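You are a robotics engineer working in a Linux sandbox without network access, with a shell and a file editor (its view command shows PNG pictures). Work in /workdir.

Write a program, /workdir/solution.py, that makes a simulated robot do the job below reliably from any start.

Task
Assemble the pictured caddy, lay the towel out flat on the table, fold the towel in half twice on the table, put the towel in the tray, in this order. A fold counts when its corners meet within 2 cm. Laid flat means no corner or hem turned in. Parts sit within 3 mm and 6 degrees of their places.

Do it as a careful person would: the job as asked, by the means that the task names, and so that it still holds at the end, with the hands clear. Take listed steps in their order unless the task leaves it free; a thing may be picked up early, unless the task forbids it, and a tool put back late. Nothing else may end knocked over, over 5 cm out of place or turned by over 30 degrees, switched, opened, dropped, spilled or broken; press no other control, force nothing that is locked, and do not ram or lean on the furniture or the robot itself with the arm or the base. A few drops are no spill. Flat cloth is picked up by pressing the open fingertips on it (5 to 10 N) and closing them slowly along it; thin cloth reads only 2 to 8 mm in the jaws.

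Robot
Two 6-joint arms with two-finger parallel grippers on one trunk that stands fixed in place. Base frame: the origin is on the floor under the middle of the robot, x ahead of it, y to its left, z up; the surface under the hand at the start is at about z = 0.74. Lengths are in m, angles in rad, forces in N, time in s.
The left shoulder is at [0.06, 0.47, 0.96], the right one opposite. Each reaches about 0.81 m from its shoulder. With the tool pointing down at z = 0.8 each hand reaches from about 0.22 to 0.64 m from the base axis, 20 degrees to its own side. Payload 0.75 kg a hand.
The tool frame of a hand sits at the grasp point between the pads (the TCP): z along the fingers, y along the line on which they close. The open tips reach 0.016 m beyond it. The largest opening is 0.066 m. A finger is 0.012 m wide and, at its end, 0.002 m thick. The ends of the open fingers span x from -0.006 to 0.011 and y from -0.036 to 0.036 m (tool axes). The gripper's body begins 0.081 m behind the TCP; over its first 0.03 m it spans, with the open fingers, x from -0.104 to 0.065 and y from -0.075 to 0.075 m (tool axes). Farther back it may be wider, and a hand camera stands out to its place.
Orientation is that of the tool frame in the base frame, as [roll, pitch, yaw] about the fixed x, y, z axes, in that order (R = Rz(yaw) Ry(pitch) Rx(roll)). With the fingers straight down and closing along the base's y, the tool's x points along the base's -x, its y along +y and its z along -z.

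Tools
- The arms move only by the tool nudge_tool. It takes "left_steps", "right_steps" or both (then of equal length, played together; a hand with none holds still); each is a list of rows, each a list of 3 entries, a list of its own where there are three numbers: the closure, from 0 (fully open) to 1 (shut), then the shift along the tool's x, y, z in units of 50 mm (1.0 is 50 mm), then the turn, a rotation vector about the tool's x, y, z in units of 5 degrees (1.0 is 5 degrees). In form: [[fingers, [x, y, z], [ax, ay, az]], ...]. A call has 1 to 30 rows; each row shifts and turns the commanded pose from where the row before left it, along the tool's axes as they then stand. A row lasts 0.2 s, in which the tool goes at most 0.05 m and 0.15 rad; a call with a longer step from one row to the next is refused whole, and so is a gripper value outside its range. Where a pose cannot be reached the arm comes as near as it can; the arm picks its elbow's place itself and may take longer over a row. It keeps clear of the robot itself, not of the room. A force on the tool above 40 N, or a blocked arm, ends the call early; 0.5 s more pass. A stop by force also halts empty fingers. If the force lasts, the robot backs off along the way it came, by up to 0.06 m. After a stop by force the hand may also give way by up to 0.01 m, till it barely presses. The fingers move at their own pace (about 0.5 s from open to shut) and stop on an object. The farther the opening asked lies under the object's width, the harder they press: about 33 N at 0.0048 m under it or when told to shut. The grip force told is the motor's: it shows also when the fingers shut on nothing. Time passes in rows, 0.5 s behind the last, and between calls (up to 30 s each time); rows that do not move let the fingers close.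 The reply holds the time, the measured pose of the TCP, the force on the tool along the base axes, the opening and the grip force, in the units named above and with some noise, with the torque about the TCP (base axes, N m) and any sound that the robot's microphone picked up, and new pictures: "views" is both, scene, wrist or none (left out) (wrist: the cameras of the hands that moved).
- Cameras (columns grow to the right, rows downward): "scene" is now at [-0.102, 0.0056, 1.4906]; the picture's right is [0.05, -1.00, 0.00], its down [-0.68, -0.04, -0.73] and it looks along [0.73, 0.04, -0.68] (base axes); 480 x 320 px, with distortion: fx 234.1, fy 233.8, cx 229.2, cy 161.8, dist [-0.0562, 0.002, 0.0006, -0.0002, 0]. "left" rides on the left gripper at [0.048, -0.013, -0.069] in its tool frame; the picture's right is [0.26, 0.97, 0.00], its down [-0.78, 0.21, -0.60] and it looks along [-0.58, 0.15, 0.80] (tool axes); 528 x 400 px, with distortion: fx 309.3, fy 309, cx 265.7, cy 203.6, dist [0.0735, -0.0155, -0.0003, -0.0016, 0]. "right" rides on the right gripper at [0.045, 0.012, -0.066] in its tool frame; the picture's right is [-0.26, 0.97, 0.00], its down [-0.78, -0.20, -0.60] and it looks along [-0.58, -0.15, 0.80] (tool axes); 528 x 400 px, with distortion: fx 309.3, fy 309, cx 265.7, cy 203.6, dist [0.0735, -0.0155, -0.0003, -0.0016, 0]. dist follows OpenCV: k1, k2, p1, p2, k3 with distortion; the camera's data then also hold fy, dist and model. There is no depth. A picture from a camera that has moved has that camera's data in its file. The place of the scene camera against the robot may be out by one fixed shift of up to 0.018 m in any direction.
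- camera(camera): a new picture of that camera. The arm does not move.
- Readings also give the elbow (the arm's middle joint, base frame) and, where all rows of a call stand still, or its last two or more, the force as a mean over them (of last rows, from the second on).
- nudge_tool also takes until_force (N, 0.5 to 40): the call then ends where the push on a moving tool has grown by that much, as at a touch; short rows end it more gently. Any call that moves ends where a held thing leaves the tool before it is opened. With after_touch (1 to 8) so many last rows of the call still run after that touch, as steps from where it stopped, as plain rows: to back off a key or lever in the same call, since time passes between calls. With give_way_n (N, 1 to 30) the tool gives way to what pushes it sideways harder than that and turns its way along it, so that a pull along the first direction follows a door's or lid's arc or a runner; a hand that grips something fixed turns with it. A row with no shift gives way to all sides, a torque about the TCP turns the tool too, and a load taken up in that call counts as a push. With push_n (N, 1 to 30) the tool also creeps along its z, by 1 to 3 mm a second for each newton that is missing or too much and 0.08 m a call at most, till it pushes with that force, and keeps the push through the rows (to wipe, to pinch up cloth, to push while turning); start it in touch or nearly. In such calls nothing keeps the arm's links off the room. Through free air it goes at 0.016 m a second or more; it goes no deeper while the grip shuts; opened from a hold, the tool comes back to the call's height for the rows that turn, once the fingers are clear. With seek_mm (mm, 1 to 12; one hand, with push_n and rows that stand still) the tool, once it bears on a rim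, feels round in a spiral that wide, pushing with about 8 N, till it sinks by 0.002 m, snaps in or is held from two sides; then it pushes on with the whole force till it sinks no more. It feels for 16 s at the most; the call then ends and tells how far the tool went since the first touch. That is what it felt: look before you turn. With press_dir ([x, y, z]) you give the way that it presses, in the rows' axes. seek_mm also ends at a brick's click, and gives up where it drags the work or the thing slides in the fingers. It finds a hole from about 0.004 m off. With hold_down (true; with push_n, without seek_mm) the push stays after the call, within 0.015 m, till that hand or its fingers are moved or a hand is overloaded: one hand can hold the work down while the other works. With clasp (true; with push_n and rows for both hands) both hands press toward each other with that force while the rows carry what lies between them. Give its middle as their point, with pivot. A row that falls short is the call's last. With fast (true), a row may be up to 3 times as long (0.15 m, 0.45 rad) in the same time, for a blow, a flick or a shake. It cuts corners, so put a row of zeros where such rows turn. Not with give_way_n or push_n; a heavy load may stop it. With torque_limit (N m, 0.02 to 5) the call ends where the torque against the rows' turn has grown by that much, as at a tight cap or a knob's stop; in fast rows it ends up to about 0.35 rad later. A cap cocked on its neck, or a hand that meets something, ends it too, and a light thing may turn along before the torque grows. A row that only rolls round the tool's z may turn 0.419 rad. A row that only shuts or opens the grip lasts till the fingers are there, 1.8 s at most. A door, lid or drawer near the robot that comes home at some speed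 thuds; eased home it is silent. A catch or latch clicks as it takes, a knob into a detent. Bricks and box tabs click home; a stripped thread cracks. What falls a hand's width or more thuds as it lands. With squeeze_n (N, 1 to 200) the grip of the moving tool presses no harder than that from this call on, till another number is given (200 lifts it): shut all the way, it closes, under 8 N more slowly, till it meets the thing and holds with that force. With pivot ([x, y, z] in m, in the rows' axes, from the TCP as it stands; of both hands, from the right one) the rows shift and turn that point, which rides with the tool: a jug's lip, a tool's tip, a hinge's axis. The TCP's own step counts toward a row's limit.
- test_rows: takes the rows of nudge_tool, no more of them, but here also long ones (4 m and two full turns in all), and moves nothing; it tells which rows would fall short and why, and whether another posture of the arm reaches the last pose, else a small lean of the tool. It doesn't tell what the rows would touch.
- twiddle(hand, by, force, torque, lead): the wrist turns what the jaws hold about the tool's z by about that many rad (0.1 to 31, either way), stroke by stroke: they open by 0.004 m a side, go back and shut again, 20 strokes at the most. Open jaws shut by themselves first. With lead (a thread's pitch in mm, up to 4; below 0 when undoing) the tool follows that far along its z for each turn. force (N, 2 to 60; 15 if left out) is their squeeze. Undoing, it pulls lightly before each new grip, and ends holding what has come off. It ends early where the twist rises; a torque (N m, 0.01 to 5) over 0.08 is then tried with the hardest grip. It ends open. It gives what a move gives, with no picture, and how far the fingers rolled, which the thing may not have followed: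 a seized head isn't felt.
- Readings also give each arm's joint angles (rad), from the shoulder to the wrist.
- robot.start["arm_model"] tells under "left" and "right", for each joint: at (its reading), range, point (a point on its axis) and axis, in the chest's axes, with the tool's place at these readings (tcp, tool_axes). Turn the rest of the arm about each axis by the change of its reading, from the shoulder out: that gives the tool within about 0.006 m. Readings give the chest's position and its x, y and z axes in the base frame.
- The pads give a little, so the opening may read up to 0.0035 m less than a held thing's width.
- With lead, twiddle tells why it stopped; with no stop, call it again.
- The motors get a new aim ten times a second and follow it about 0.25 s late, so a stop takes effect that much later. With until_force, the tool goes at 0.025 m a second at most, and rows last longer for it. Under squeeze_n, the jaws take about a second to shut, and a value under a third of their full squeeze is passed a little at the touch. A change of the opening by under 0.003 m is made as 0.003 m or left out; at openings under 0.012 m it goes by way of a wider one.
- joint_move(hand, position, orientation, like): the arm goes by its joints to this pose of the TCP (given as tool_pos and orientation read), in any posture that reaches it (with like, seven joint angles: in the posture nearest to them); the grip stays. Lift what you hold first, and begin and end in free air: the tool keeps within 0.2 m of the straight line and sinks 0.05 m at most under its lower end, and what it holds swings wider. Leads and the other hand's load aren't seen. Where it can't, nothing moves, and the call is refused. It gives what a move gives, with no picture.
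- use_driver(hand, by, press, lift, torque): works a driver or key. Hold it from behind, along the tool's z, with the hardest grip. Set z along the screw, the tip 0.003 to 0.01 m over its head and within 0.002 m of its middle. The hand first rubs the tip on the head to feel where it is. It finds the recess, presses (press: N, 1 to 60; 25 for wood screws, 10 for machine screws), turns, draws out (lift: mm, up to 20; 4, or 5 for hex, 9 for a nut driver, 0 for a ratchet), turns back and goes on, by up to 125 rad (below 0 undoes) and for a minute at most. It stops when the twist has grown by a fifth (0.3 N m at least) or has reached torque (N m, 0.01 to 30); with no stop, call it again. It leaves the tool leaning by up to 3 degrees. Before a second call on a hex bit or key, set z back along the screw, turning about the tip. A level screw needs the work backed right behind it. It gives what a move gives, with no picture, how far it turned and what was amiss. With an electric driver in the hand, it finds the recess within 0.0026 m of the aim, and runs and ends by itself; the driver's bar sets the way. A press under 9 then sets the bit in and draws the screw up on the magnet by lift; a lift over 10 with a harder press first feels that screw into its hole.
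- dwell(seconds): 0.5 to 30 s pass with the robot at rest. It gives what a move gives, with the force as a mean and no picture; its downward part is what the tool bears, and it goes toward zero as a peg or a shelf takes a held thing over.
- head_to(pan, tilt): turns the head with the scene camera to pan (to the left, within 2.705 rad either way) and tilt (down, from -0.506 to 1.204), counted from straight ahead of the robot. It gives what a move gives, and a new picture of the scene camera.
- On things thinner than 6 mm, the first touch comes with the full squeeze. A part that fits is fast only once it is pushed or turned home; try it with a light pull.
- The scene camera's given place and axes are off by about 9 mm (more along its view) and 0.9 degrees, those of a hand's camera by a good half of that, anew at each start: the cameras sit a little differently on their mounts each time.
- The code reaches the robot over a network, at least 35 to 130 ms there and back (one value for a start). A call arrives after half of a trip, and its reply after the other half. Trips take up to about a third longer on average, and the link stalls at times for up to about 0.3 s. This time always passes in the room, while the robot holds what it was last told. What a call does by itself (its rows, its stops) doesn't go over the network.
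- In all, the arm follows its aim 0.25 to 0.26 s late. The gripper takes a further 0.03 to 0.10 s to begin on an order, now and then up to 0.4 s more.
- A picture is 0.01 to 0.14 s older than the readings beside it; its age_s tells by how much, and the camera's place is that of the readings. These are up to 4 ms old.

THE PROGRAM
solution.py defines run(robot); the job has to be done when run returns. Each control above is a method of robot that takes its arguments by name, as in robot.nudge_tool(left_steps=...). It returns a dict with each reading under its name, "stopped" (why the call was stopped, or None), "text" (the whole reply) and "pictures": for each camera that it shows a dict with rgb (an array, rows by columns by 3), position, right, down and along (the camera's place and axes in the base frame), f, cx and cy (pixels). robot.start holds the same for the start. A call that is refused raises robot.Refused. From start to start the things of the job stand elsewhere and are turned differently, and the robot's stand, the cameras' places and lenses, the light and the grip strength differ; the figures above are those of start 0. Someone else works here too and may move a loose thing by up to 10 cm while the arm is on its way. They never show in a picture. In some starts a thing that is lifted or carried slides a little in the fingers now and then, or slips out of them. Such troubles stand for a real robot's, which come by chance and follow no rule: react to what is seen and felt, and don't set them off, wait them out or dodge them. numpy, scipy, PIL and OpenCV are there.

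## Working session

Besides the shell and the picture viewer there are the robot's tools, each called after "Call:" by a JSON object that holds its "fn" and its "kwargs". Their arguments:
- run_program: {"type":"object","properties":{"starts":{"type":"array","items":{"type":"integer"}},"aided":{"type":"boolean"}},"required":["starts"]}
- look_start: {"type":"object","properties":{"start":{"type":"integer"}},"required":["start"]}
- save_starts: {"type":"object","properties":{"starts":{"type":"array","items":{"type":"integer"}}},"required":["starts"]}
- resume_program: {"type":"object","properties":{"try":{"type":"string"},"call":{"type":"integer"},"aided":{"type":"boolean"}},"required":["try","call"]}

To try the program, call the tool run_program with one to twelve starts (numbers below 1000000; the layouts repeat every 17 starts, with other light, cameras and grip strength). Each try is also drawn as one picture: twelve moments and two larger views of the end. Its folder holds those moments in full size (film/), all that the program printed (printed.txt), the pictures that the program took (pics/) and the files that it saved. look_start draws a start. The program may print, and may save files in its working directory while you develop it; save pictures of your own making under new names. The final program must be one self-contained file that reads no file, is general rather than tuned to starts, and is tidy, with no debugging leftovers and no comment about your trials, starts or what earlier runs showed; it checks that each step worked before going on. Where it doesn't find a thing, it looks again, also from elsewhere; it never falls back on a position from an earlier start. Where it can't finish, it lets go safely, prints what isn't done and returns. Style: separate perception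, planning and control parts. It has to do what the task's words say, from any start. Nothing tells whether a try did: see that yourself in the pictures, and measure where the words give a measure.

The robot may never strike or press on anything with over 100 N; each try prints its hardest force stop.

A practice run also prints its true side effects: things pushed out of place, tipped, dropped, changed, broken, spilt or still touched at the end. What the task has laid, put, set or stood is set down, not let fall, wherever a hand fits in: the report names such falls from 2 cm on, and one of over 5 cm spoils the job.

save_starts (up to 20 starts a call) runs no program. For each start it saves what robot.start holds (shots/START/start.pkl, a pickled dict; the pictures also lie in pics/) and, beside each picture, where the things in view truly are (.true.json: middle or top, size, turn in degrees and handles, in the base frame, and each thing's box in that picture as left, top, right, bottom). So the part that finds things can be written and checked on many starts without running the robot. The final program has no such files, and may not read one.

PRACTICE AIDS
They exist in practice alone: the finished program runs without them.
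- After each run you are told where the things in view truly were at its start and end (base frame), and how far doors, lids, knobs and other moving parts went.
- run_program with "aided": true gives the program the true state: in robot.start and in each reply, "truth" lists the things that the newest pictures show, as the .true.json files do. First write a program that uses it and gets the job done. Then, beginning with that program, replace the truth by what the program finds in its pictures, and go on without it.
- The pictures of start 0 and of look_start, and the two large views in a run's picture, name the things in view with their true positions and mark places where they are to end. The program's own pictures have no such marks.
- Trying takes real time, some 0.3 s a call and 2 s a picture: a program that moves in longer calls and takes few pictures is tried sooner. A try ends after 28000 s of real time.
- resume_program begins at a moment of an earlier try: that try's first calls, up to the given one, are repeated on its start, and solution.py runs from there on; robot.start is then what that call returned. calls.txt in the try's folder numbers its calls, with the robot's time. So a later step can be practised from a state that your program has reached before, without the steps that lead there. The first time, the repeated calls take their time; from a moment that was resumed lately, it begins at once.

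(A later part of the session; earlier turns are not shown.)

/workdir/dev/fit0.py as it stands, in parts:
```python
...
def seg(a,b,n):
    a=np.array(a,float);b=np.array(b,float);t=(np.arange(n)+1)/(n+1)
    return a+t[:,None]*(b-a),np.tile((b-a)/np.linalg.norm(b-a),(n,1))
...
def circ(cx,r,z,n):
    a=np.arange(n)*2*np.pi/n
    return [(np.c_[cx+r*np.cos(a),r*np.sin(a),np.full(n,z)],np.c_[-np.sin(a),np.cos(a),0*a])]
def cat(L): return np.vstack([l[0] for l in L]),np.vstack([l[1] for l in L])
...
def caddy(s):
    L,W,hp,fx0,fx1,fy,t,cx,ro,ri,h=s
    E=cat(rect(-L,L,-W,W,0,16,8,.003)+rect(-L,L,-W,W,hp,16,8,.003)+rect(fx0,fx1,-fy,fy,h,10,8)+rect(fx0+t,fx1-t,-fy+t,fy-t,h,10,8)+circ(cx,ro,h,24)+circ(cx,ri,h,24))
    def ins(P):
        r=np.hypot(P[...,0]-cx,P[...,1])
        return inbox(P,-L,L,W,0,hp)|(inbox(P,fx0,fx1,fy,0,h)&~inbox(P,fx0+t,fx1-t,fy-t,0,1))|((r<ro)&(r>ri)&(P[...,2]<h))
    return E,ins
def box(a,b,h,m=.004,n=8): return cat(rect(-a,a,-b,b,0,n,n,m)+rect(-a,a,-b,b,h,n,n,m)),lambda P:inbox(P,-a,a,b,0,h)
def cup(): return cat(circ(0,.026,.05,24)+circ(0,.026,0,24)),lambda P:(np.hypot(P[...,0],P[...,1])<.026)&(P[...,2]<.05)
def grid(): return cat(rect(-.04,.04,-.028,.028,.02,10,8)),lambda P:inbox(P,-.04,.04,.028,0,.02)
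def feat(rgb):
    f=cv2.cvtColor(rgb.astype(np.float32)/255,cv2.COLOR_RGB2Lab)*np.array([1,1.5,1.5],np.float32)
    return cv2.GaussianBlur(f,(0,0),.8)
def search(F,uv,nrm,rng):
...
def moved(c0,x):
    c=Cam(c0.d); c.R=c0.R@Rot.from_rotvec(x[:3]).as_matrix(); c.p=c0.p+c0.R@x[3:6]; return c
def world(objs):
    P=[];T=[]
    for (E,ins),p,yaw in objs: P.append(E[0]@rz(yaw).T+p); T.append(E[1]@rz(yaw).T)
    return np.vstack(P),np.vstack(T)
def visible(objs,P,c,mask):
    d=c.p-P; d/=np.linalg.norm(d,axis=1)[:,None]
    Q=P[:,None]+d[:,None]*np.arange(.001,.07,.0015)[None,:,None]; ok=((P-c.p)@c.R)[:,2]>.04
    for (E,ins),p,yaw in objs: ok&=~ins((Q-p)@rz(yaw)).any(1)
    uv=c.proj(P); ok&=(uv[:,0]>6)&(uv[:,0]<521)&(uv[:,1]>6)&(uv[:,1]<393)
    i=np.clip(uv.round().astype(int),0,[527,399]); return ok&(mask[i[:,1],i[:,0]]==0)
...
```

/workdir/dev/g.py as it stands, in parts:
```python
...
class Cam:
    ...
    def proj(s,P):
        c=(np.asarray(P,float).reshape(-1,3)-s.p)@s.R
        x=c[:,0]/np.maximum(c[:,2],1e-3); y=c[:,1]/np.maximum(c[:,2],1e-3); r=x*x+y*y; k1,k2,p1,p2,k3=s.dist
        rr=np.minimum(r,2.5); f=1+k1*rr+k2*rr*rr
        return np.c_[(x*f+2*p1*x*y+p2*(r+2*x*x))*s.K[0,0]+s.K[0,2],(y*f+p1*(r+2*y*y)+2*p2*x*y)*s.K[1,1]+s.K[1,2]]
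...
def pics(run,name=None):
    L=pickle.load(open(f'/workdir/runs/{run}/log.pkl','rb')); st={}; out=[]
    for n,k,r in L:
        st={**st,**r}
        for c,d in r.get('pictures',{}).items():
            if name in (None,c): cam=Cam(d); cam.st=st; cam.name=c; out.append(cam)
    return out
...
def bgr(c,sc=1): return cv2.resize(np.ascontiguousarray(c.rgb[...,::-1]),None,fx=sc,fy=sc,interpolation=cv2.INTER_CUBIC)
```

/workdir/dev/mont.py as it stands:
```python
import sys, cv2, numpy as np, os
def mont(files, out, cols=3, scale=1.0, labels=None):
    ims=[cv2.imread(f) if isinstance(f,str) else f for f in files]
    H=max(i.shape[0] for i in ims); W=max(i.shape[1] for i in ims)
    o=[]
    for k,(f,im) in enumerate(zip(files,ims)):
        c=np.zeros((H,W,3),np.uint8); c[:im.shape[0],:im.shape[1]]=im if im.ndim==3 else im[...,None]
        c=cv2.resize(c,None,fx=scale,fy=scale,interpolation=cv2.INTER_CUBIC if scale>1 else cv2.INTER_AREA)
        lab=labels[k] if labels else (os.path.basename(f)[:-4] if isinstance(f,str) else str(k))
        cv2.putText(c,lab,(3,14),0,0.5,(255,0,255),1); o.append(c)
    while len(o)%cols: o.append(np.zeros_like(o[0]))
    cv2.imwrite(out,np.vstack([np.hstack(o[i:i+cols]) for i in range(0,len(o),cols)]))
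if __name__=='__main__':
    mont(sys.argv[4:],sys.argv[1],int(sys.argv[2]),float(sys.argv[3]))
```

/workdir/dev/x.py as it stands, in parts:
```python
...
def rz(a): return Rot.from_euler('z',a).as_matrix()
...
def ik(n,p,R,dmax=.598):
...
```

View /workdir/view/a.png

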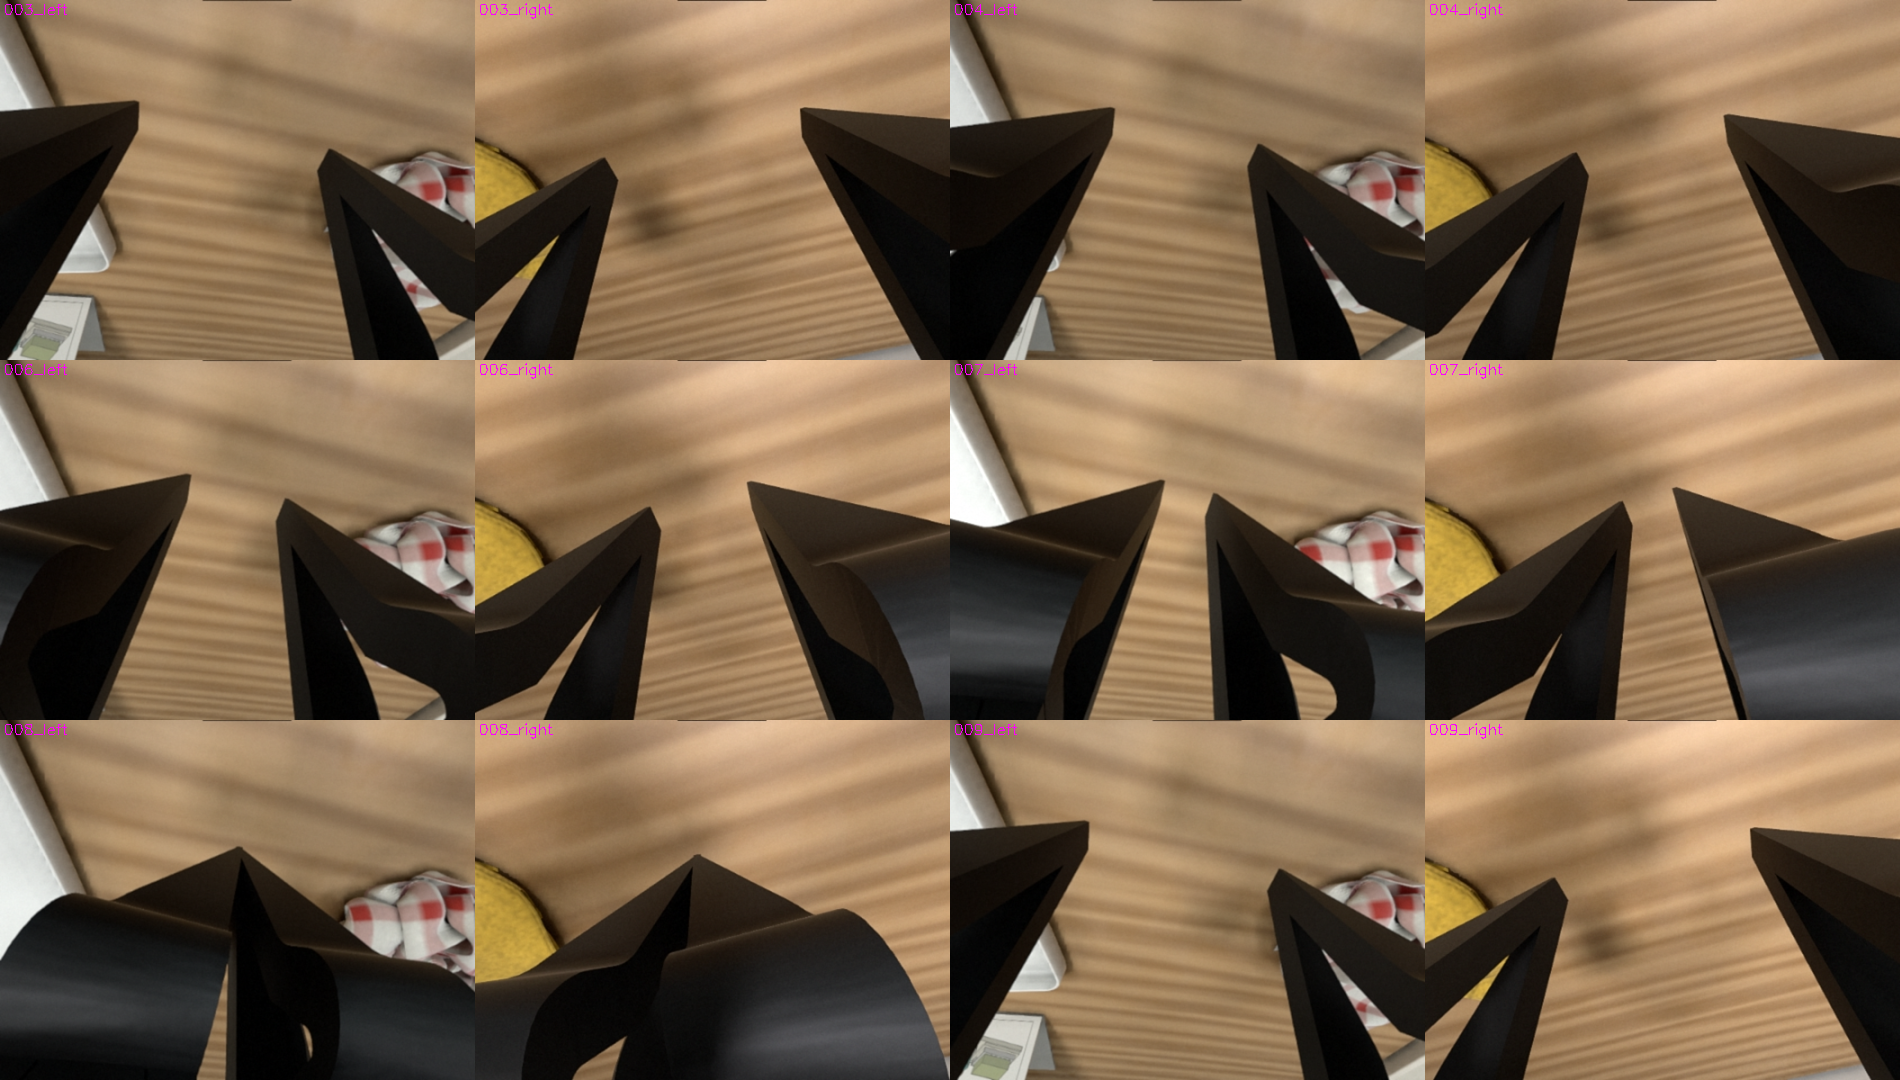

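```bash
cd /workdir/dev; cat > fing.py <<'EOF'
from fit0 import *
np.set_printoptions(precision=1,suppress=True,linewidth=200)
# finger polyline (for +y finger, y relative to pad): back edge end, A, A2, B, inner edge end
def model(g,w):
    xa,za,ya,xb,zb,yb,bx,by,ix,iy=g
    L=[]
    for s in (1,-1):
        m=np.array([1,s,1]); o=np.array([0,w/2,0])
        A=np.array([xa,ya,za]); A0=np.array([xa,yb,za]); B=np.array([xb,yb,zb])
        L+=[seg((A+o+.004*np.array([bx,by,-1]))*m,(A+o+.03*np.array([bx,by,-1]))*m,10),seg((A0+o)*m,(B+o)*m,5),seg((B+o+.003*np.array([ix,iy,-1]))*m,(B+o+.04*np.array([ix,iy,-1]))*m,12)]
    return cat(L)
def toolcam(c,h):
    R=Rot.from_euler('xyz',c.st[h+'_orientation']).as_matrix(); p=np.array(c.st[h+'_tool_pos'])
    t=Cam(c.d); t.p=R.T@(c.p-p); t.R=R.T@c.R; return t
def contour(c):
    v=c.rgb.max(2).astype(np.float32); bg=np.median(v[20:90,150:380])
    m=(cv2.GaussianBlur(v,(0,0),.7)<.55*bg).astype(np.uint8); m[:60]=0
    cs,_=cv2.findContours(m,cv2.RETR_EXTERNAL,cv2.CHAIN_APPROX_NONE)
    return np.vstack([k[:,0] for k in cs if len(k)>300]).astype(float)
if __name__=='__main__':
  from scipy.spatial import cKDTree
  G=[]
  for run in ('007_start0','007_start8','007_start10','007_start18'):
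    for h in ('left','right'):
        cs=pics(run,h); G.append([(toolcam(c,h),c.st[h+'_grip_width'],contour(c),feat(c.rgb)) for c in (cs[1],cs[2],cs[3])])
  g=np.array([.006,.016,.002,-.006,.016,0,.15,.35,-.15,0]); X=np.zeros((len(G),6))
  def shift(t,x): c=Cam(t.d); c.p=t.p+x[3:]; c.R=Rot.from_rotvec(x[:3]).as_matrix()@t.R; return c
  # init from tip tops
  for j,gr in enumerate(G):
    t,w,C,F=gr[0]; tips=t.proj([[.006,s*(w/2+.001),.016] for s in (1,-1)]); obs=[]
    for u in tips:
        k=C[np.linalg.norm(C-u,axis=1)<45]; d=np.array([np.sign(265-u[0])*.6,-1]); obs.append(k[(k@d).argmax()])
    X[j,3:]=least_squares(lambda x:(shift(t,np.r_[0,0,0,x]).proj([[.006,s*(w/2+.001),.016] for s in (1,-1)])-obs).ravel(),np.zeros(3),x_scale=.001).x
  for it in range(12):
    cor=[]
    for gr,x in zip(G,X):
        for t,w,C,F in gr:
            P,T=model(g,w); c=shift(t,x); uv=c.proj(P); tg=c.proj(P+T*1e-3)-uv; tg/=np.linalg.norm(tg,axis=1)[:,None]; n=np.c_[-tg[:,1],tg[:,0]]
            if it<7: q=C[cKDTree(C).query(uv)[1]]
            else: q=uv+search(F,uv,n,3)[0][:,None]*n
            cor.append((q,n))
    def f(v):
        g=v[:10]; X=v[10:].reshape(-1,6); o=[]; k=0
        for gr,x in zip(G,X):
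            for t,w,C,F in gr:
                q,n=cor[k]; k+=1; o.append(((shift(t,x).proj(model(g,w)[0])-q)*n).sum(1))
        return np.concatenate(o+[(X/[.006,.006,.006,.004,.004,.006]).ravel(),[(g[1]+g[4]-.032)/.0001,(g[0]+g[3])/.0001]])
    r=least_squares(f,np.r_[g,X.ravel()],loss='soft_l1',x_scale=.001,max_nfev=6); g=r.x[:10]; X=r.x[10:].reshape(-1,6)
  print((g*1000),np.median(abs(r.fun)),np.percentile(abs(r.fun),90))
  for gr,x in zip(G,X): print(np.degrees(x[:3]),x[3:]*1000,gr[0][0].p*1000,gr[0][0].R[:,2].round(2).tolist(),gr[0][0].K[0,0],[k[1] for k in gr])
  pickle.dump((g,X),open('fing.pkl','wb'))
  ims=[]
  for gr,x in list(zip(G,X))[:3]:
    for t,w,C,F in gr[::2]:
        im=bgr(t,2)
        for u in shift(t,x).proj(model(g,w)[0]): cv2.circle(im,tuple(np.round((u*2+.5)*16).astype(int)),22,(0,255,0),-1,cv2.LINE_AA,4)
        ims.append(im[160:660,150:900])
  mont(ims,'../view/a.png',3,.8)
EOF
time python3 fing.py
```

```text
[   4.4   15.9    0.3   -7.    16.1    0.8  217.5  382.  -201.2   37.5] 0.4763598782773341 1.5186941725880467
[ 0.4  0.2 -0.1] [-10.8   4.3   0.4] [ 47.6 -13.9 -69.7] [-0.58, 0.15, 0.8] 309.3 [0.0659, 0.0499, 0.033]
[-0.6  0.2 -0.6] [  2.7  -0.9 -18.9] [ 45.5  13.2 -65.7] [-0.58, -0.15, 0.8] 309.3 [0.0659, 0.0499, 0.033]
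[ 0.6 -0.2 -0. ] [-3.4  3.3 -5. ] [ 48.5 -13.1 -69.6] [-0.58, 0.15, 0.8] 309.3 [0.066, 0.05, 0.033]
[-1.1  0.2  0.3] [-4.   1.9 -0.7] [ 47.4  13.5 -69. ] [-0.58, -0.15, 0.8] 309.3 [0.066, 0.05, 0.033]
[ 1.3 -0.5  0.4] [-4.2  5.  -7.8] [ 48.7 -13.3 -69.6] [-0.58, 0.15, 0.8] 309.3 [0.0661, 0.05, 0.0329]
[-1.   0.3  0.3] [-3.5  0.7 -2.2] [ 47.   13.6 -69.1] [-0.58, -0.15, 0.8] 309.3 [0.0661, 0.05, 0.0329]
[ 0.1 -0.1  0.9] [-4.2  3.9  8.4] [ 47.4 -13.1 -69.8] [-0.58, 0.15, 0.8] 309.3 [0.0659, 0.05, 0.0331]
[-0.8 -0.1 -0.5] [-5.7  0.2  5.9] [ 48.7  13.1 -69. ] [-0.58, -0.15, 0.8] 309.3 [0.0659, 0.05, 0.0331]
real	0m7.395s
user	0m9.475s
sys	0m0.344s
```

View /workdir/view/a.png

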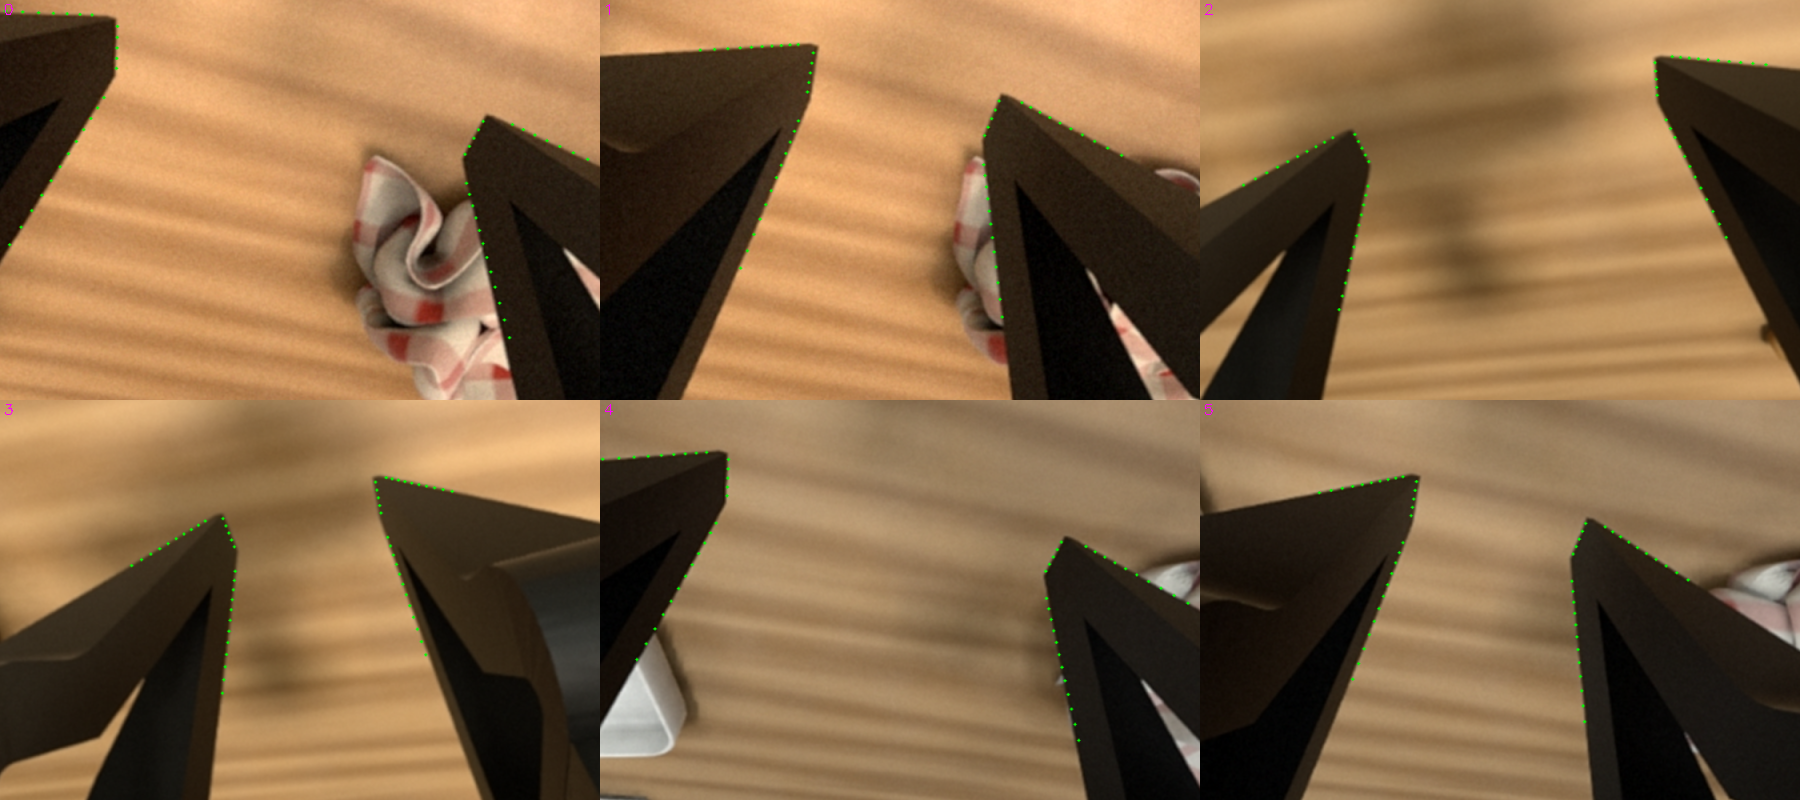

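```bash
cd /workdir/dev; cat > fit2.py <<'EOF'
from fit0 import *
import fing, sys
from an1c import chain
np.set_printoptions(precision=1,suppress=True,linewidth=200)
shape=np.array([.082,.038,.012,-.082,.012,.035,.005,.048,.031,.0275,.022])
def prism(x0,x1,y,z0,z1): return np.array([[x,s*y,z] for x in(x0,x1) for s in(1,-1) for z in(z0,z1)])
def cyl(cx,r,z0,z1): return np.vstack([circ(cx,r,z,32)[0][0] for z in (z0,z1)])
HULL={'sink caddy':[prism(-.082,.082,.038,0,.012),prism(-.082,.012,.035,0,.022),cyl(.048,.031,0,.022)],'yellow soap board':[prism(-.095,.095,.09,0,.008)],'brush cup':[cyl(0,.026,0,.05)],'olive soap':[prism(-.0335,.0335,.0215,0,.0235)],'soap grid':[prism(-.04,.04,.028,0,.02)]}
MOD={'sink caddy':caddy(shape),'yellow soap board':box(.095,.09,.008,.015,14),'brush cup':cup(),'olive soap':box(.0335,.0215,.0235),'soap grid':grid()}
def feats(rgb):
    f=np.log(cv2.GaussianBlur(rgb.astype(np.float32),(0,0),.9)+12)
    ch=np.dstack([f[...,0]-f[...,1],f[...,1]-f[...,2]])*60
    return np.dstack([ch,f.mean(2)*3]),np.dstack([ch,f.mean(2)*30])
def corr2(objs,names,c,Fs,mask,rng,inner):
    P,T=world(objs); ok=visible(objs,P,c,mask); idx=np.flatnonzero(ok); uv=c.proj(P[idx]); t=c.proj(P[idx]+T[idx]*1e-3)-uv
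    t/=np.linalg.norm(t,axis=1)[:,None]; n=np.c_[-t[:,1],t[:,0]]
    lab=np.zeros((400,528),np.uint8)
    for k,((m,p,yaw),nm) in sorted(enumerate(zip(objs,names)),key=lambda e:0 if 'board' in e[1][1] else 1):
        for h in HULL[nm]:
            W=h@rz(yaw).T+p
            if (((W-c.p)@c.R)[:,2]>.02).all(): cv2.fillConvexPoly(lab,cv2.convexHull(np.clip(c.proj(W),-3000,3000).round().astype(np.int32)),k+1)
    def at(q): i=np.clip(q.round().astype(int),0,[527,399]); return lab[i[:,1],i[:,0]]
    sil=at(uv+2*n)!=at(uv-2*n)
    s,g=search(Fs[0],uv,n,rng); s2,g2=search(Fs[1],uv,n,rng)
    s=np.where(sil,s,s2); g=np.where(sil,g,g2*inner*.5); k=g>1.
    return idx[k],(uv+s[:,None]*n)[k],n[k],np.minimum(g[k]/5,1)
def fitcam2(objs,names,c0,Fs,mask,x,rngs):
    P,T=world(objs)
    for rng in rngs:
        idx,q,n,w=corr2(objs,names,moved(c0,x),Fs,mask,rng,rng<=3)
        f=lambda x:np.r_[w*((moved(c0,x).proj(P[idx])-q)*n).sum(1),x[:3]/.05,x[3:]/.01]
        r=least_squares(f,x,loss='cauchy',f_scale=max(rng/5,.5),x_scale=[.01]*3+[.002]*3); x=r.x
    return x,(w*(np.abs(r.fun[:-6]/w)<1)).sum(),(idx,q,n,w)
if __name__=='__main__':
    run=sys.argv[1]; j={'007_start0':1,'007_start8':3,'007_start10':5,'007_start18':7}[run]; g,X=pickle.load(open('fing.pkl','rb'))
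    Pc=pics(run,'right'); T={t['name']:t for c in Pc for t in c.st['truth']}; Pc=Pc[14:]
    if run=='007_start0': Pc+=pics('003_start0','right')[1:25]
    mask=cv2.dilate((np.percentile([c.rgb.max(2) for c in Pc],80,axis=0)<75).astype(np.uint8),np.ones((11,11)))
    names=[n for n in HULL if T[n]['tilt']<2]
    objs=[(MOD[n],np.r_[T[n]['centre'][:2],T[n]['foot_top_z'][0]],np.radians(T[n]['yaw'])) for n in names]
    out=[];ims=[]
    for c in Pc:
        R=Rot.from_euler('xyz',c.st['right_orientation']).as_matrix()
        Fs=feats(c.rgb); best=None; t0=c.R.T@R@(X[j,3:]+[.004,0,0])
        for x0 in [np.r_[a,b,0,t0] for a,b in((0,0),(.05,0),(-.05,0),(0,.05),(0,-.05))]:
            try: o=fitcam2(objs,names,c,Fs,mask,x0,[20,14,9,5,3,2])
            except Exception as e: continue
            if best is None or o[1]>best[1]: best=o
        if best is None: continue
        out.append((c,*best))
    pickle.dump((out,names,[(o[1],o[2]) for o in objs],mask),open(f'cal2_{run}.pkl','wb'))
    print(run,[int(o[2]) for o in out])
EOF
cat > an1c.py <<'EOF'
from g import *
def chain(q):
    R=np.eye(3);p=np.array([.06,-.47,.96]);ax=[];pts=[]
    for i,(a,l) in enumerate(zip('zyyzyz',[[0,0,0],[.06,0,.3],[0,0,.3],[0,0,0],[0,0,0],[0,0,.1997]])):
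        ax.append(R[:,'xyz'.index(a)]);pts.append(p); R=R@Rot.from_euler(a,q[i]).as_matrix(); p=p+R@l
    return np.array(ax),np.array(pts),p,R
EOF
cat > an2.py <<'EOF'
from fit2 import *
run=sys.argv[1]; out,names,poses,mask=pickle.load(open(f'cal2_{run}.pkl','rb'))
out=[o for o in out if o[2]>60]
pre=[]
for c,x,sc,cr in out:
    R=Rot.from_euler('xyz',c.st['right_orientation']).as_matrix(); p=np.array(c.st['right_tool_pos']); q=np.array(c.st['right_joint angles'])[[0,1,3,4,5,6]]
    ax,pts,pp,RR=chain(q); 
    com=[(pts[2]+pts[1])/2,(pts[2]+pts[3])/2,pts[3]+RR[:,2]*.08]; ms=[.8,.9,.8]
    tau=np.array([sum(m*np.cross(cm-pts[i],[0,0,-9.8])@ax[i] for m,cm,first in zip(ms,com,(1,3,5)) if i<=first) for i in range(6)])
    pre.append((R,p,q,ax,np.cross(ax,pp-pts),tau))
def camof(k,v,mode):
    c=out[k][0]; R,p,q,ax,Jv,tau=pre[k]; u=v[6:]
    dq=u[:6].copy()
    if 'sag' in mode: dq=dq+u[6:12]*tau
    if 'lash' in mode: dq=dq+u[12:18]*np.tanh(tau/.05)
    if 'gain' in mode: dq=dq+u[18:24]*q
    w=ax.T@dq; t=Jv.T@dq
    if 'base' in mode: w=w+u[24:27]; t=t+u[27:30]+np.cross(u[24:27],p-[.06,-.47,.96])
    R2=Rot.from_rotvec(w).as_matrix()@R
    m=Cam(c.d); m.p=p+t+R2@(R.T@(c.p-p)+v[3:6]); m.R=R2@Rot.from_rotvec(v[:3]).as_matrix()@R.T@c.R; return m
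n=len(names)
for mode in sys.argv[2:]:
    def f(v):
        d=v[36:].reshape(n,3); P,_=world([(MOD[nm],p+np.r_[e[:2],0],y+e[2]) for nm,(p,y),e in zip(names,poses,d)])
        return np.concatenate([w*((camof(k,v,mode).proj(P[i])-q)*nn).sum(1) for k,(c,x,sc,(i,q,nn,w)) in enumerate(out)]+[v[:3]/.005,v[3:6]/.02,v[6:36]/.05,(d/[.0003,.0003,.004]).ravel()])
    from scipy.optimize._numdiff import approx_derivative
    v=np.zeros(36+3*n); K=len(v)
    for s in (10,5,3,1.5,1,1,1,1):
        r=f(v); J=approx_derivative(f,v,method='2-point',abs_step=1e-6); W=1/(1+(r/s)**2); W[-K:]=9
        v=v-np.linalg.solve(J.T@(J*W[:,None]),J.T@(W*r))
    r=f(v)[:-K]; print(run,mode,'med',np.median(abs(r)).round(2),'cam',np.degrees(v[:3]),v[3:6]*1000,'off',np.degrees(v[6:12]),*[(nm,np.degrees(v[12+6*i:18+6*i])) for i,nm in enumerate(['sag','lash','gain']) if nm in mode],*([np.degrees(v[30:33]),v[33:36]*1000] if 'base' in mode else []))
    k=0;o=[]
    for c,x,sc,cr in out: o.append(np.median(abs(r[k:k+len(cr[0])]))); k+=len(cr[0])
    print('   ',np.array(o))
EOF
(for r in 007_start0 007_start18; do python3 fit2.py $r; done > a.txt & for r in 007_start8 007_start10; do python3 fit2.py $r; done; wait; cat a.txt)
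export OMP_NUM_THREADS=1; (for r in 007_start0 007_start18; do python3 an2.py $r off sag sag+lash sag+gain sag+base; done > a.txt & for r in 007_start8 007_start10; do python3 an2.py $r off sag sag+lash sag+gain sag+base; done; wait; cat a.txt) | grep med
```

```text
007_start8 [108, 108, 144, 105, 83, 161, 125, 96, 147, 88, 133, 151, 73, 87, 100, 82, 142, 96, 119, 139, 163, 111]
007_start10 [139, 107, 180, 98, 97, 158, 107, 78, 157, 87, 127, 144, 103, 48, 95, 98, 145, 115, 111, 164, 176, 109]
007_start0 [154, 91, 129, 118, 100, 144, 96, 96, 114, 75, 99, 109, 106, 91, 107, 104, 124, 113, 96, 131, 131, 112, 114, 88, 129, 78, 78, 95, 64, 60, 98, 94, 89, 129, 83, 77, 99, 66, 64, 88, 76, 67, 81, 40, 104, 46]
007_start18 [134, 109, 160, 104, 91, 157, 113, 91, 134, 86, 121, 138, 114, 86, 103, 95, 142, 96, 111, 129, 136, 107]
007_start8 off med 0.42 cam [-0.1  0.6 -0. ] [ 0.2  2.9 -0.6] off [-2.6  0.3 -0.6  5.8  0.7 -2.4]
007_start8 sag med 0.41 cam [-0.1  0.6 -0. ] [ 0.2  2.7 -0.6] off [-2.6  0.5 -0.4  5.8  0.8 -2.4] ('sag', array([ 0. , -0. , -0.1,  0.2, -0.1,  0. ]))
007_start8 sag+lash med 0.42 cam [-0.1  0.6 -0. ] [ 0.3  2.7 -0.6] off [-2.6  0.2 -0.2  5.8  0.8 -2.4] ('sag', array([ 0. , -0. , -0.1,  0.1,  0. ,  0. ])) ('lash', array([ 0. ,  0.2, -0.2,  0. , -0. ,  0. ]))
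007_start8 sag+gain med 0.41 cam [-0.1  0.6 -0. ] [0.3 2.9 0.1] off [-2.6  0.9  0.4  5.8  1.2 -2.4] ('sag', array([ 0. , -0.1, -0.3, -1.9,  0.2,  0. ])) ('gain', array([ 0.1,  0. , -0.3, -1.2, -0.1,  0.1]))
007_start8 sag+base med 0.38 cam [-0.2  0.4 -0. ] [ 0.5  3.5 -0.8] off [-0.7 -0.9  0.   5.9  1.  -1.4] ('sag', array([ 0. ,  0. , -0.1, -0.3, -0.2,  0. ])) [ 0.6  1.  -0.7] [ 2.6 -8.7 -0.4]
007_start10 off med 0.44 cam [-0.   0.2 -0. ] [ 0.1  2.7 -0.7] off [-0.1  0.5 -0.7  0.2  1.4 -2.3]
007_start10 sag med 0.37 cam [ 0.   0.2 -0. ] [-0.4  2.8 -0.8] off [-0.1  1.4 -0.1  0.2  1.5 -2.3] ('sag', array([ 0. , -0.1, -0.3, -0.8, -0.3,  0. ]))
007_start10 sag+lash med 0.37 cam [ 0.1  0.2 -0. ] [-0.4  2.8 -0.9] off [-0.1  0.7 -0.1  0.3  1.5 -2.3] ('sag', array([ 0. , -0.1, -0.3, -1. , -0.1,  0. ])) ('lash', array([ 0. ,  0.7, -0.1,  0. , -0. ,  0. ]))
007_start10 sag+gain med 0.36 cam [ 0.   0.2 -0. ] [-0.3  2.8 -1.7] off [-0.2  0.6 -0.4  0.3  1.3 -2.3] ('sag', array([ 0. ,  0.1, -0.2,  0.4, -0.7,  0. ])) ('gain', array([-0.2, -0.9,  0.1,  0.6, -0.1, -0. ]))
007_start10 sag+base med 0.34 cam [ 0.   0.2 -0. ] [0.2 2.9 0. ] off [ 0.   0.2  0.3  0.3  1.  -2.3] ('sag', array([ 0. ,  0. , -0.1,  0.2,  0.3,  0. ])) [ 0.4  0.2 -0. ] [ 5.1 -2.8  4. ]
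007_start0 off med 0.39 cam [0.1 0.1 0. ] [  6.2   1.7 -17.2] off [ 1.   0.5 -0.7 -2.8  1.4 -0. ]
007_start0 sag med 0.37 cam [0.2 0.  0. ] [  6.5   1.9 -16.4] off [ 0.9  0.8 -0.8 -2.8  1.5 -0.1] ('sag', array([ 0. , -0.1, -0. ,  0.2,  0. ,  0. ]))
007_start0 sag+lash med 0.37 cam [0.2 0.  0. ] [  6.5   1.9 -16.5] off [ 0.9  0.4 -0.4 -2.8  1.5 -0.1] ('sag', array([ 0. , -0.1, -0. ,  0.1,  0.1,  0. ])) ('lash', array([ 0. ,  0.4, -0.4,  0. , -0. ,  0. ]))
007_start0 sag+gain med 0.37 cam [0.2 0.  0. ] [  6.5   1.9 -16.2] off [ 0.9  0.4 -0.9 -2.8  1.6 -0.1] ('sag', array([ 0. ,  0. , -0.1, -0.2,  0. ,  0. ])) ('gain', array([ 0. , -0.4,  0.1, -0.2, -0. ,  0. ]))
007_start0 sag+base med 0.37 cam [ 0.3 -0.1  0. ] [  6.9   2.1 -15.2] off [ 0.3 -0.1 -0.4 -2.8  1.4 -0.3] ('sag', array([ 0. , -0.1, -0. ,  0.2,  0.2,  0. ])) [0.1 0.8 0.3] [2.8 1.6 2.7]
007_start18 off med 0.65 cam [ 0.5 -0.5 -0. ] [-0.7  3.1 11.1] off [-0.8  0.3 -1.3  2.1  2.2  1.8]
007_start18 sag med 0.44 cam [ 0.5 -0.4 -0. ] [-1.6  2.4  9.7] off [-1.   1.8 -0.1  2.2  2.4  1.4] ('sag', array([ 0. , -0.2, -0.5, -1.8, -0. ,  0. ]))
007_start18 sag+lash med 0.44 cam [ 0.5 -0.4 -0. ] [-1.7  2.5  9.6] off [-1.   0.9 -0.   2.2  2.5  1.4] ('sag', array([ 0. , -0.2, -0.5, -1.1,  0. ,  0. ])) ('lash', array([ 0. ,  0.9, -0. , -0.1,  0. ,  0. ]))
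007_start18 sag+gain med 0.38 cam [ 0.5 -0.3  0. ] [-1.4  2.6  7. ] off [-1.   0.1 -2.1  2.2  1.6  1.5] ('sag', array([ 0. ,  0.2, -0.1, -0.5, -1.4,  0. ])) ('gain', array([-0.6, -1.2,  0.6,  0.7,  0.1, -0.1]))
007_start18 sag+base med 0.35 cam [ 0.3 -0.3  0. ] [-0.6  2.5  7.5] off [-0.4  1.   0.3  2.2  1.6  2. ] ('sag', array([ 0. ,  0. , -0.1,  0.1,  0.1,  0. ])) [-0.6 -1.4 -0.1] [ 4.8 -1.7 -1.4]
```

```bash
cd /workdir/dev
cat > an3.py <<'EOF'
from g import *
from x import ik
from an1c import chain
np.set_printoptions(precision=2,suppress=True,linewidth=200)
rows=[]
for run in ('007_start0','007_start8','007_start10','007_start18','003_start0'):
    L=pickle.load(open(f'../runs/{run}/log.pkl','rb')); prev=np.array(L[0][2]['right_joint angles']); R_=[]
    for n,k,r in L[1:]:
        if 'right_joint angles' not in r: continue
        q=np.array(r['right_joint angles'])
        if n=='joint_move' and k['hand']=='right':
            qc=ik('right',k['position'],Rot.from_euler('xyz',k['orientation']).as_matrix(),.605)
            qm=q[[0,1,3,4,5,6]]
            if qc is not None and abs(qc-qm).max()<.2:
                ax,pts,pp,RR=chain(qm); com=[(pts[2]+pts[1])/2,(pts[2]+pts[3])/2,pts[3]+RR[:,2]*.08]; ms=[.8,.9,.8]
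                tau=np.array([sum(m*np.cross(cm-pts[i],[0,0,-9.8])@ax[i] for m,cm,first in zip(ms,com,(1,3,5)) if i<=first) for i in range(6)])
                R_.append((qm-qc,qm-prev[[0,1,3,4,5,6]],tau,np.linalg.norm(pp-r['right_tool_pos'])))
        prev=q
    E,D,T=[np.array([r[i] for r in R_]) for i in range(3)]
    print(run,len(E),'fk err',max(r[3] for r in R_))
    for j in range(6):
        k=abs(D[:,j])>.04; A=np.c_[np.sign(D[k,j]),T[k,j]]; 
        if k.sum()<5: continue
        c=np.linalg.lstsq(A,E[k,j],rcond=1e-6)[0]; print('  j',j,'fric,sag mrad',c*1000,'rms',(np.std(A@c-E[k,j])*1000).round(1),end=';')
    print()
EOF
python3 an3.py
```

```text
007_start0 30 fk err 0.0010617421940184702
  j 0 fric,sag mrad [-2.99  0.  ] rms 2.0;  j 1 fric,sag mrad [-15.62   3.36] rms 3.2;  j 2 fric,sag mrad [-9.79  1.11] rms 2.9;  j 3 fric,sag mrad [-3.4  10.09] rms 2.8;  j 4 fric,sag mrad [-4.48  5.6 ] rms 2.9;  j 5 fric,sag mrad [-4.61  0.  ] rms 3.8;
007_start8 30 fk err 0.0009174826915473196
  j 0 fric,sag mrad [-3.57  0.  ] rms 1.6;  j 1 fric,sag mrad [-16.52   3.42] rms 4.2;  j 2 fric,sag mrad [-7.54  1.28] rms 2.8;  j 3 fric,sag mrad [-3.42  7.65] rms 2.0;  j 4 fric,sag mrad [-4.23  3.53] rms 2.8;  j 5 fric,sag mrad [-4.33  0.  ] rms 3.0;
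007_start10 30 fk err 0.0011294836383208566
  j 0 fric,sag mrad [-3.22  0.  ] rms 1.6;  j 1 fric,sag mrad [-19.51   3.44] rms 3.3;  j 2 fric,sag mrad [-9.14  1.27] rms 2.1;  j 3 fric,sag mrad [-3.58 15.64] rms 2.2;  j 4 fric,sag mrad [-4.06  4.18] rms 2.7;  j 5 fric,sag mrad [-4.42 -0.  ] rms 3.2;
007_start18 30 fk err 0.001044429080742834
  j 0 fric,sag mrad [-3.09  0.  ] rms 1.9;  j 1 fric,sag mrad [-17.05   3.36] rms 3.4;  j 2 fric,sag mrad [-9.07  1.31] rms 2.7;  j 3 fric,sag mrad [-3.92 11.57] rms 1.9;  j 4 fric,sag mrad [-3.75  4.11] rms 3.1;  j 5 fric,sag mrad [-4.72 -0.  ] rms 2.7;
003_start0 30 fk err 0.0013592940036159463
  j 0 fric,sag mrad [-3.64  0.  ] rms 2.1;  j 1 fric,sag mrad [-15.09   3.27] rms 3.6;  j 2 fric,sag mrad [-10.03   1.29] rms 2.7;  j 3 fric,sag mrad [-3.34  9.99] rms 3.3;  j 4 fric,sag mrad [-4.8  11.44] rms 2.5;  j 5 fric,sag mrad [-5.16 -0.  ] rms 3.8;
```

```bash
cd /workdir/dev
cat > col.py <<'EOF'
from g import *
from scipy.optimize import least_squares
np.set_printoptions(precision=2,suppress=True,linewidth=200)
def ch(rgb): f=np.log(rgb.astype(float)+8); return np.stack([f[...,0]-f[...,1],f[...,1]-f[...,2],f.mean(-1)],-1)
import matplotlib
EOF
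cat > col.py <<'EOF'
from g import *
np.set_printoptions(precision=2,suppress=True,linewidth=200)
def ch(rgb): f=np.log(rgb.astype(float)+8); return np.stack([f[...,0]-f[...,1],f[...,1]-f[...,2],f.mean(-1)],-1)
for cam in ('scene','right'):
  S={}
  for i in range(17):
    c=Cam(pickle.load(open(f'../shots/{i}/start.pkl','rb'))['pictures'][cam]); C=ch(c.rgb)
    k=(C[...,0]>.15)&(C[...,1]>.2)&(C[...,1]<.62)&(C[...,2]>4.3); w=np.median(C[k],0)
    S.setdefault('wood',[]).append(w); S.setdefault('wood5',[]).append(np.percentile(C[k],5,0)-w); S.setdefault('wood95',[]).append(np.percentile(C[k],95,0)-w)
    for t in json.load(open(f'../shots/{i}/pics/000_{cam}.true.json'))['things']:
        if 'box' not in t: continue
        l,tp,r,b=t['box']; dx,dy=(r-l)*.3,(b-tp)*.3; P=C[int(tp+dy):int(b-dy)+1,int(l+dx):int(r-dx)+1].reshape(-1,3); P=P[P.max(1)>4.1]
        if len(P)>12: S.setdefault(t['name'],[]).append(np.median(P,0)-w)
  print(cam)
  for n,v in S.items(): v=np.array(v); print(f'  {n:18}',len(v),'med',np.median(v,0),'min',v.min(0),'max',v.max(0))
EOF
python3 col.py; python3 -c "
from g import *
mont([f'../shots/{i}/pics/000_right.png' for i in range(1,17)],'../view/a.png',4,.85)"
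```

```text
scene
  wood               17 med [0.22 0.33 4.9 ] min [0.19 0.26 4.68] max [0.29 0.4  5.08]
  wood5              17 med [-0.03 -0.06 -0.35] min [-0.09 -0.09 -0.46] max [-0.03 -0.04 -0.27]
  wood95             17 med [0.03 0.07 0.22] min [0.03 0.06 0.19] max [0.06 0.11 0.26]
  sink caddy         17 med [-0.19 -0.25  0.54] min [-0.29 -0.3   0.42] max [-0.18 -0.24  0.58]
  soap grid          17 med [-0.16 -0.13 -0.26] min [-0.18 -0.27 -0.36] max [-0.14 -0.06 -0.11]
  brush cup          17 med [-0.97 -0.17 -0.36] min [-1.22 -0.25 -0.41] max [-0.86 -0.13 -0.21]
  olive soap         17 med [-0.27  0.19  0.11] min [-0.28  0.18  0.01] max [-0.25  0.21  0.21]
  pot brush          16 med [-0.01  0.06 -0.18] min [-0.08 -0.02 -0.56] max [0.02 0.11 0.07]
  towel              17 med [-0.11 -0.26  0.16] min [-0.14 -0.28 -0.01] max [-0.08 -0.25  0.36]
  tray               16 med [-0.21 -0.29  0.53] min [-0.25 -0.33  0.45] max [-0.18 -0.25  0.67]
  yellow soap board  15 med [-0.13  0.11  0.29] min [-0.16 -0.   -0.1 ] max [-0.1   0.14  0.4 ]
  caddy leaflet      1 med [-0.2  -0.26  0.48] min [-0.2  -0.26  0.48] max [-0.2  -0.26  0.48]
right
  wood               17 med [0.21 0.32 4.87] min [0.16 0.25 4.72] max [0.29 0.38 5.04]
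  wood5              17 med [-0.03 -0.07 -0.33] min [-0.11 -0.09 -0.5 ] max [-0.01 -0.04 -0.27]
  wood95             17 med [0.04 0.08 0.21] min [0.02 0.06 0.16] max [0.05 0.13 0.26]
  sink caddy         17 med [-0.19 -0.24  0.52] min [-0.28 -0.31  0.46] max [-0.18 -0.22  0.66]
  soap grid          16 med [-0.16 -0.15 -0.18] min [-0.21 -0.29 -0.42] max [-0.14 -0.07  0.1 ]
  brush cup          11 med [-0.95 -0.18 -0.36] min [-1.23 -0.25 -0.55] max [-0.41 -0.02 -0.19]
  olive soap         16 med [-0.27  0.21  0.07] min [-0.29  0.17 -0.3 ] max [-0.09  0.23  0.13]
  pot brush          11 med [-0.    0.08 -0.2 ] min [-0.09 -0.01 -0.49] max [0.03 0.14 0.08]
  tray               16 med [-0.21 -0.28  0.49] min [-0.28 -0.31  0.43] max [-0.18 -0.24  0.71]
  yellow soap board  15 med [-0.12  0.11  0.25] min [-0.16  0.01 -0.25] max [-0.11  0.14  0.37]
  caddy leaflet      1 med [-0.2  -0.26  0.41] min [-0.2  -0.26  0.41] max [-0.2  -0.26  0.41]
```

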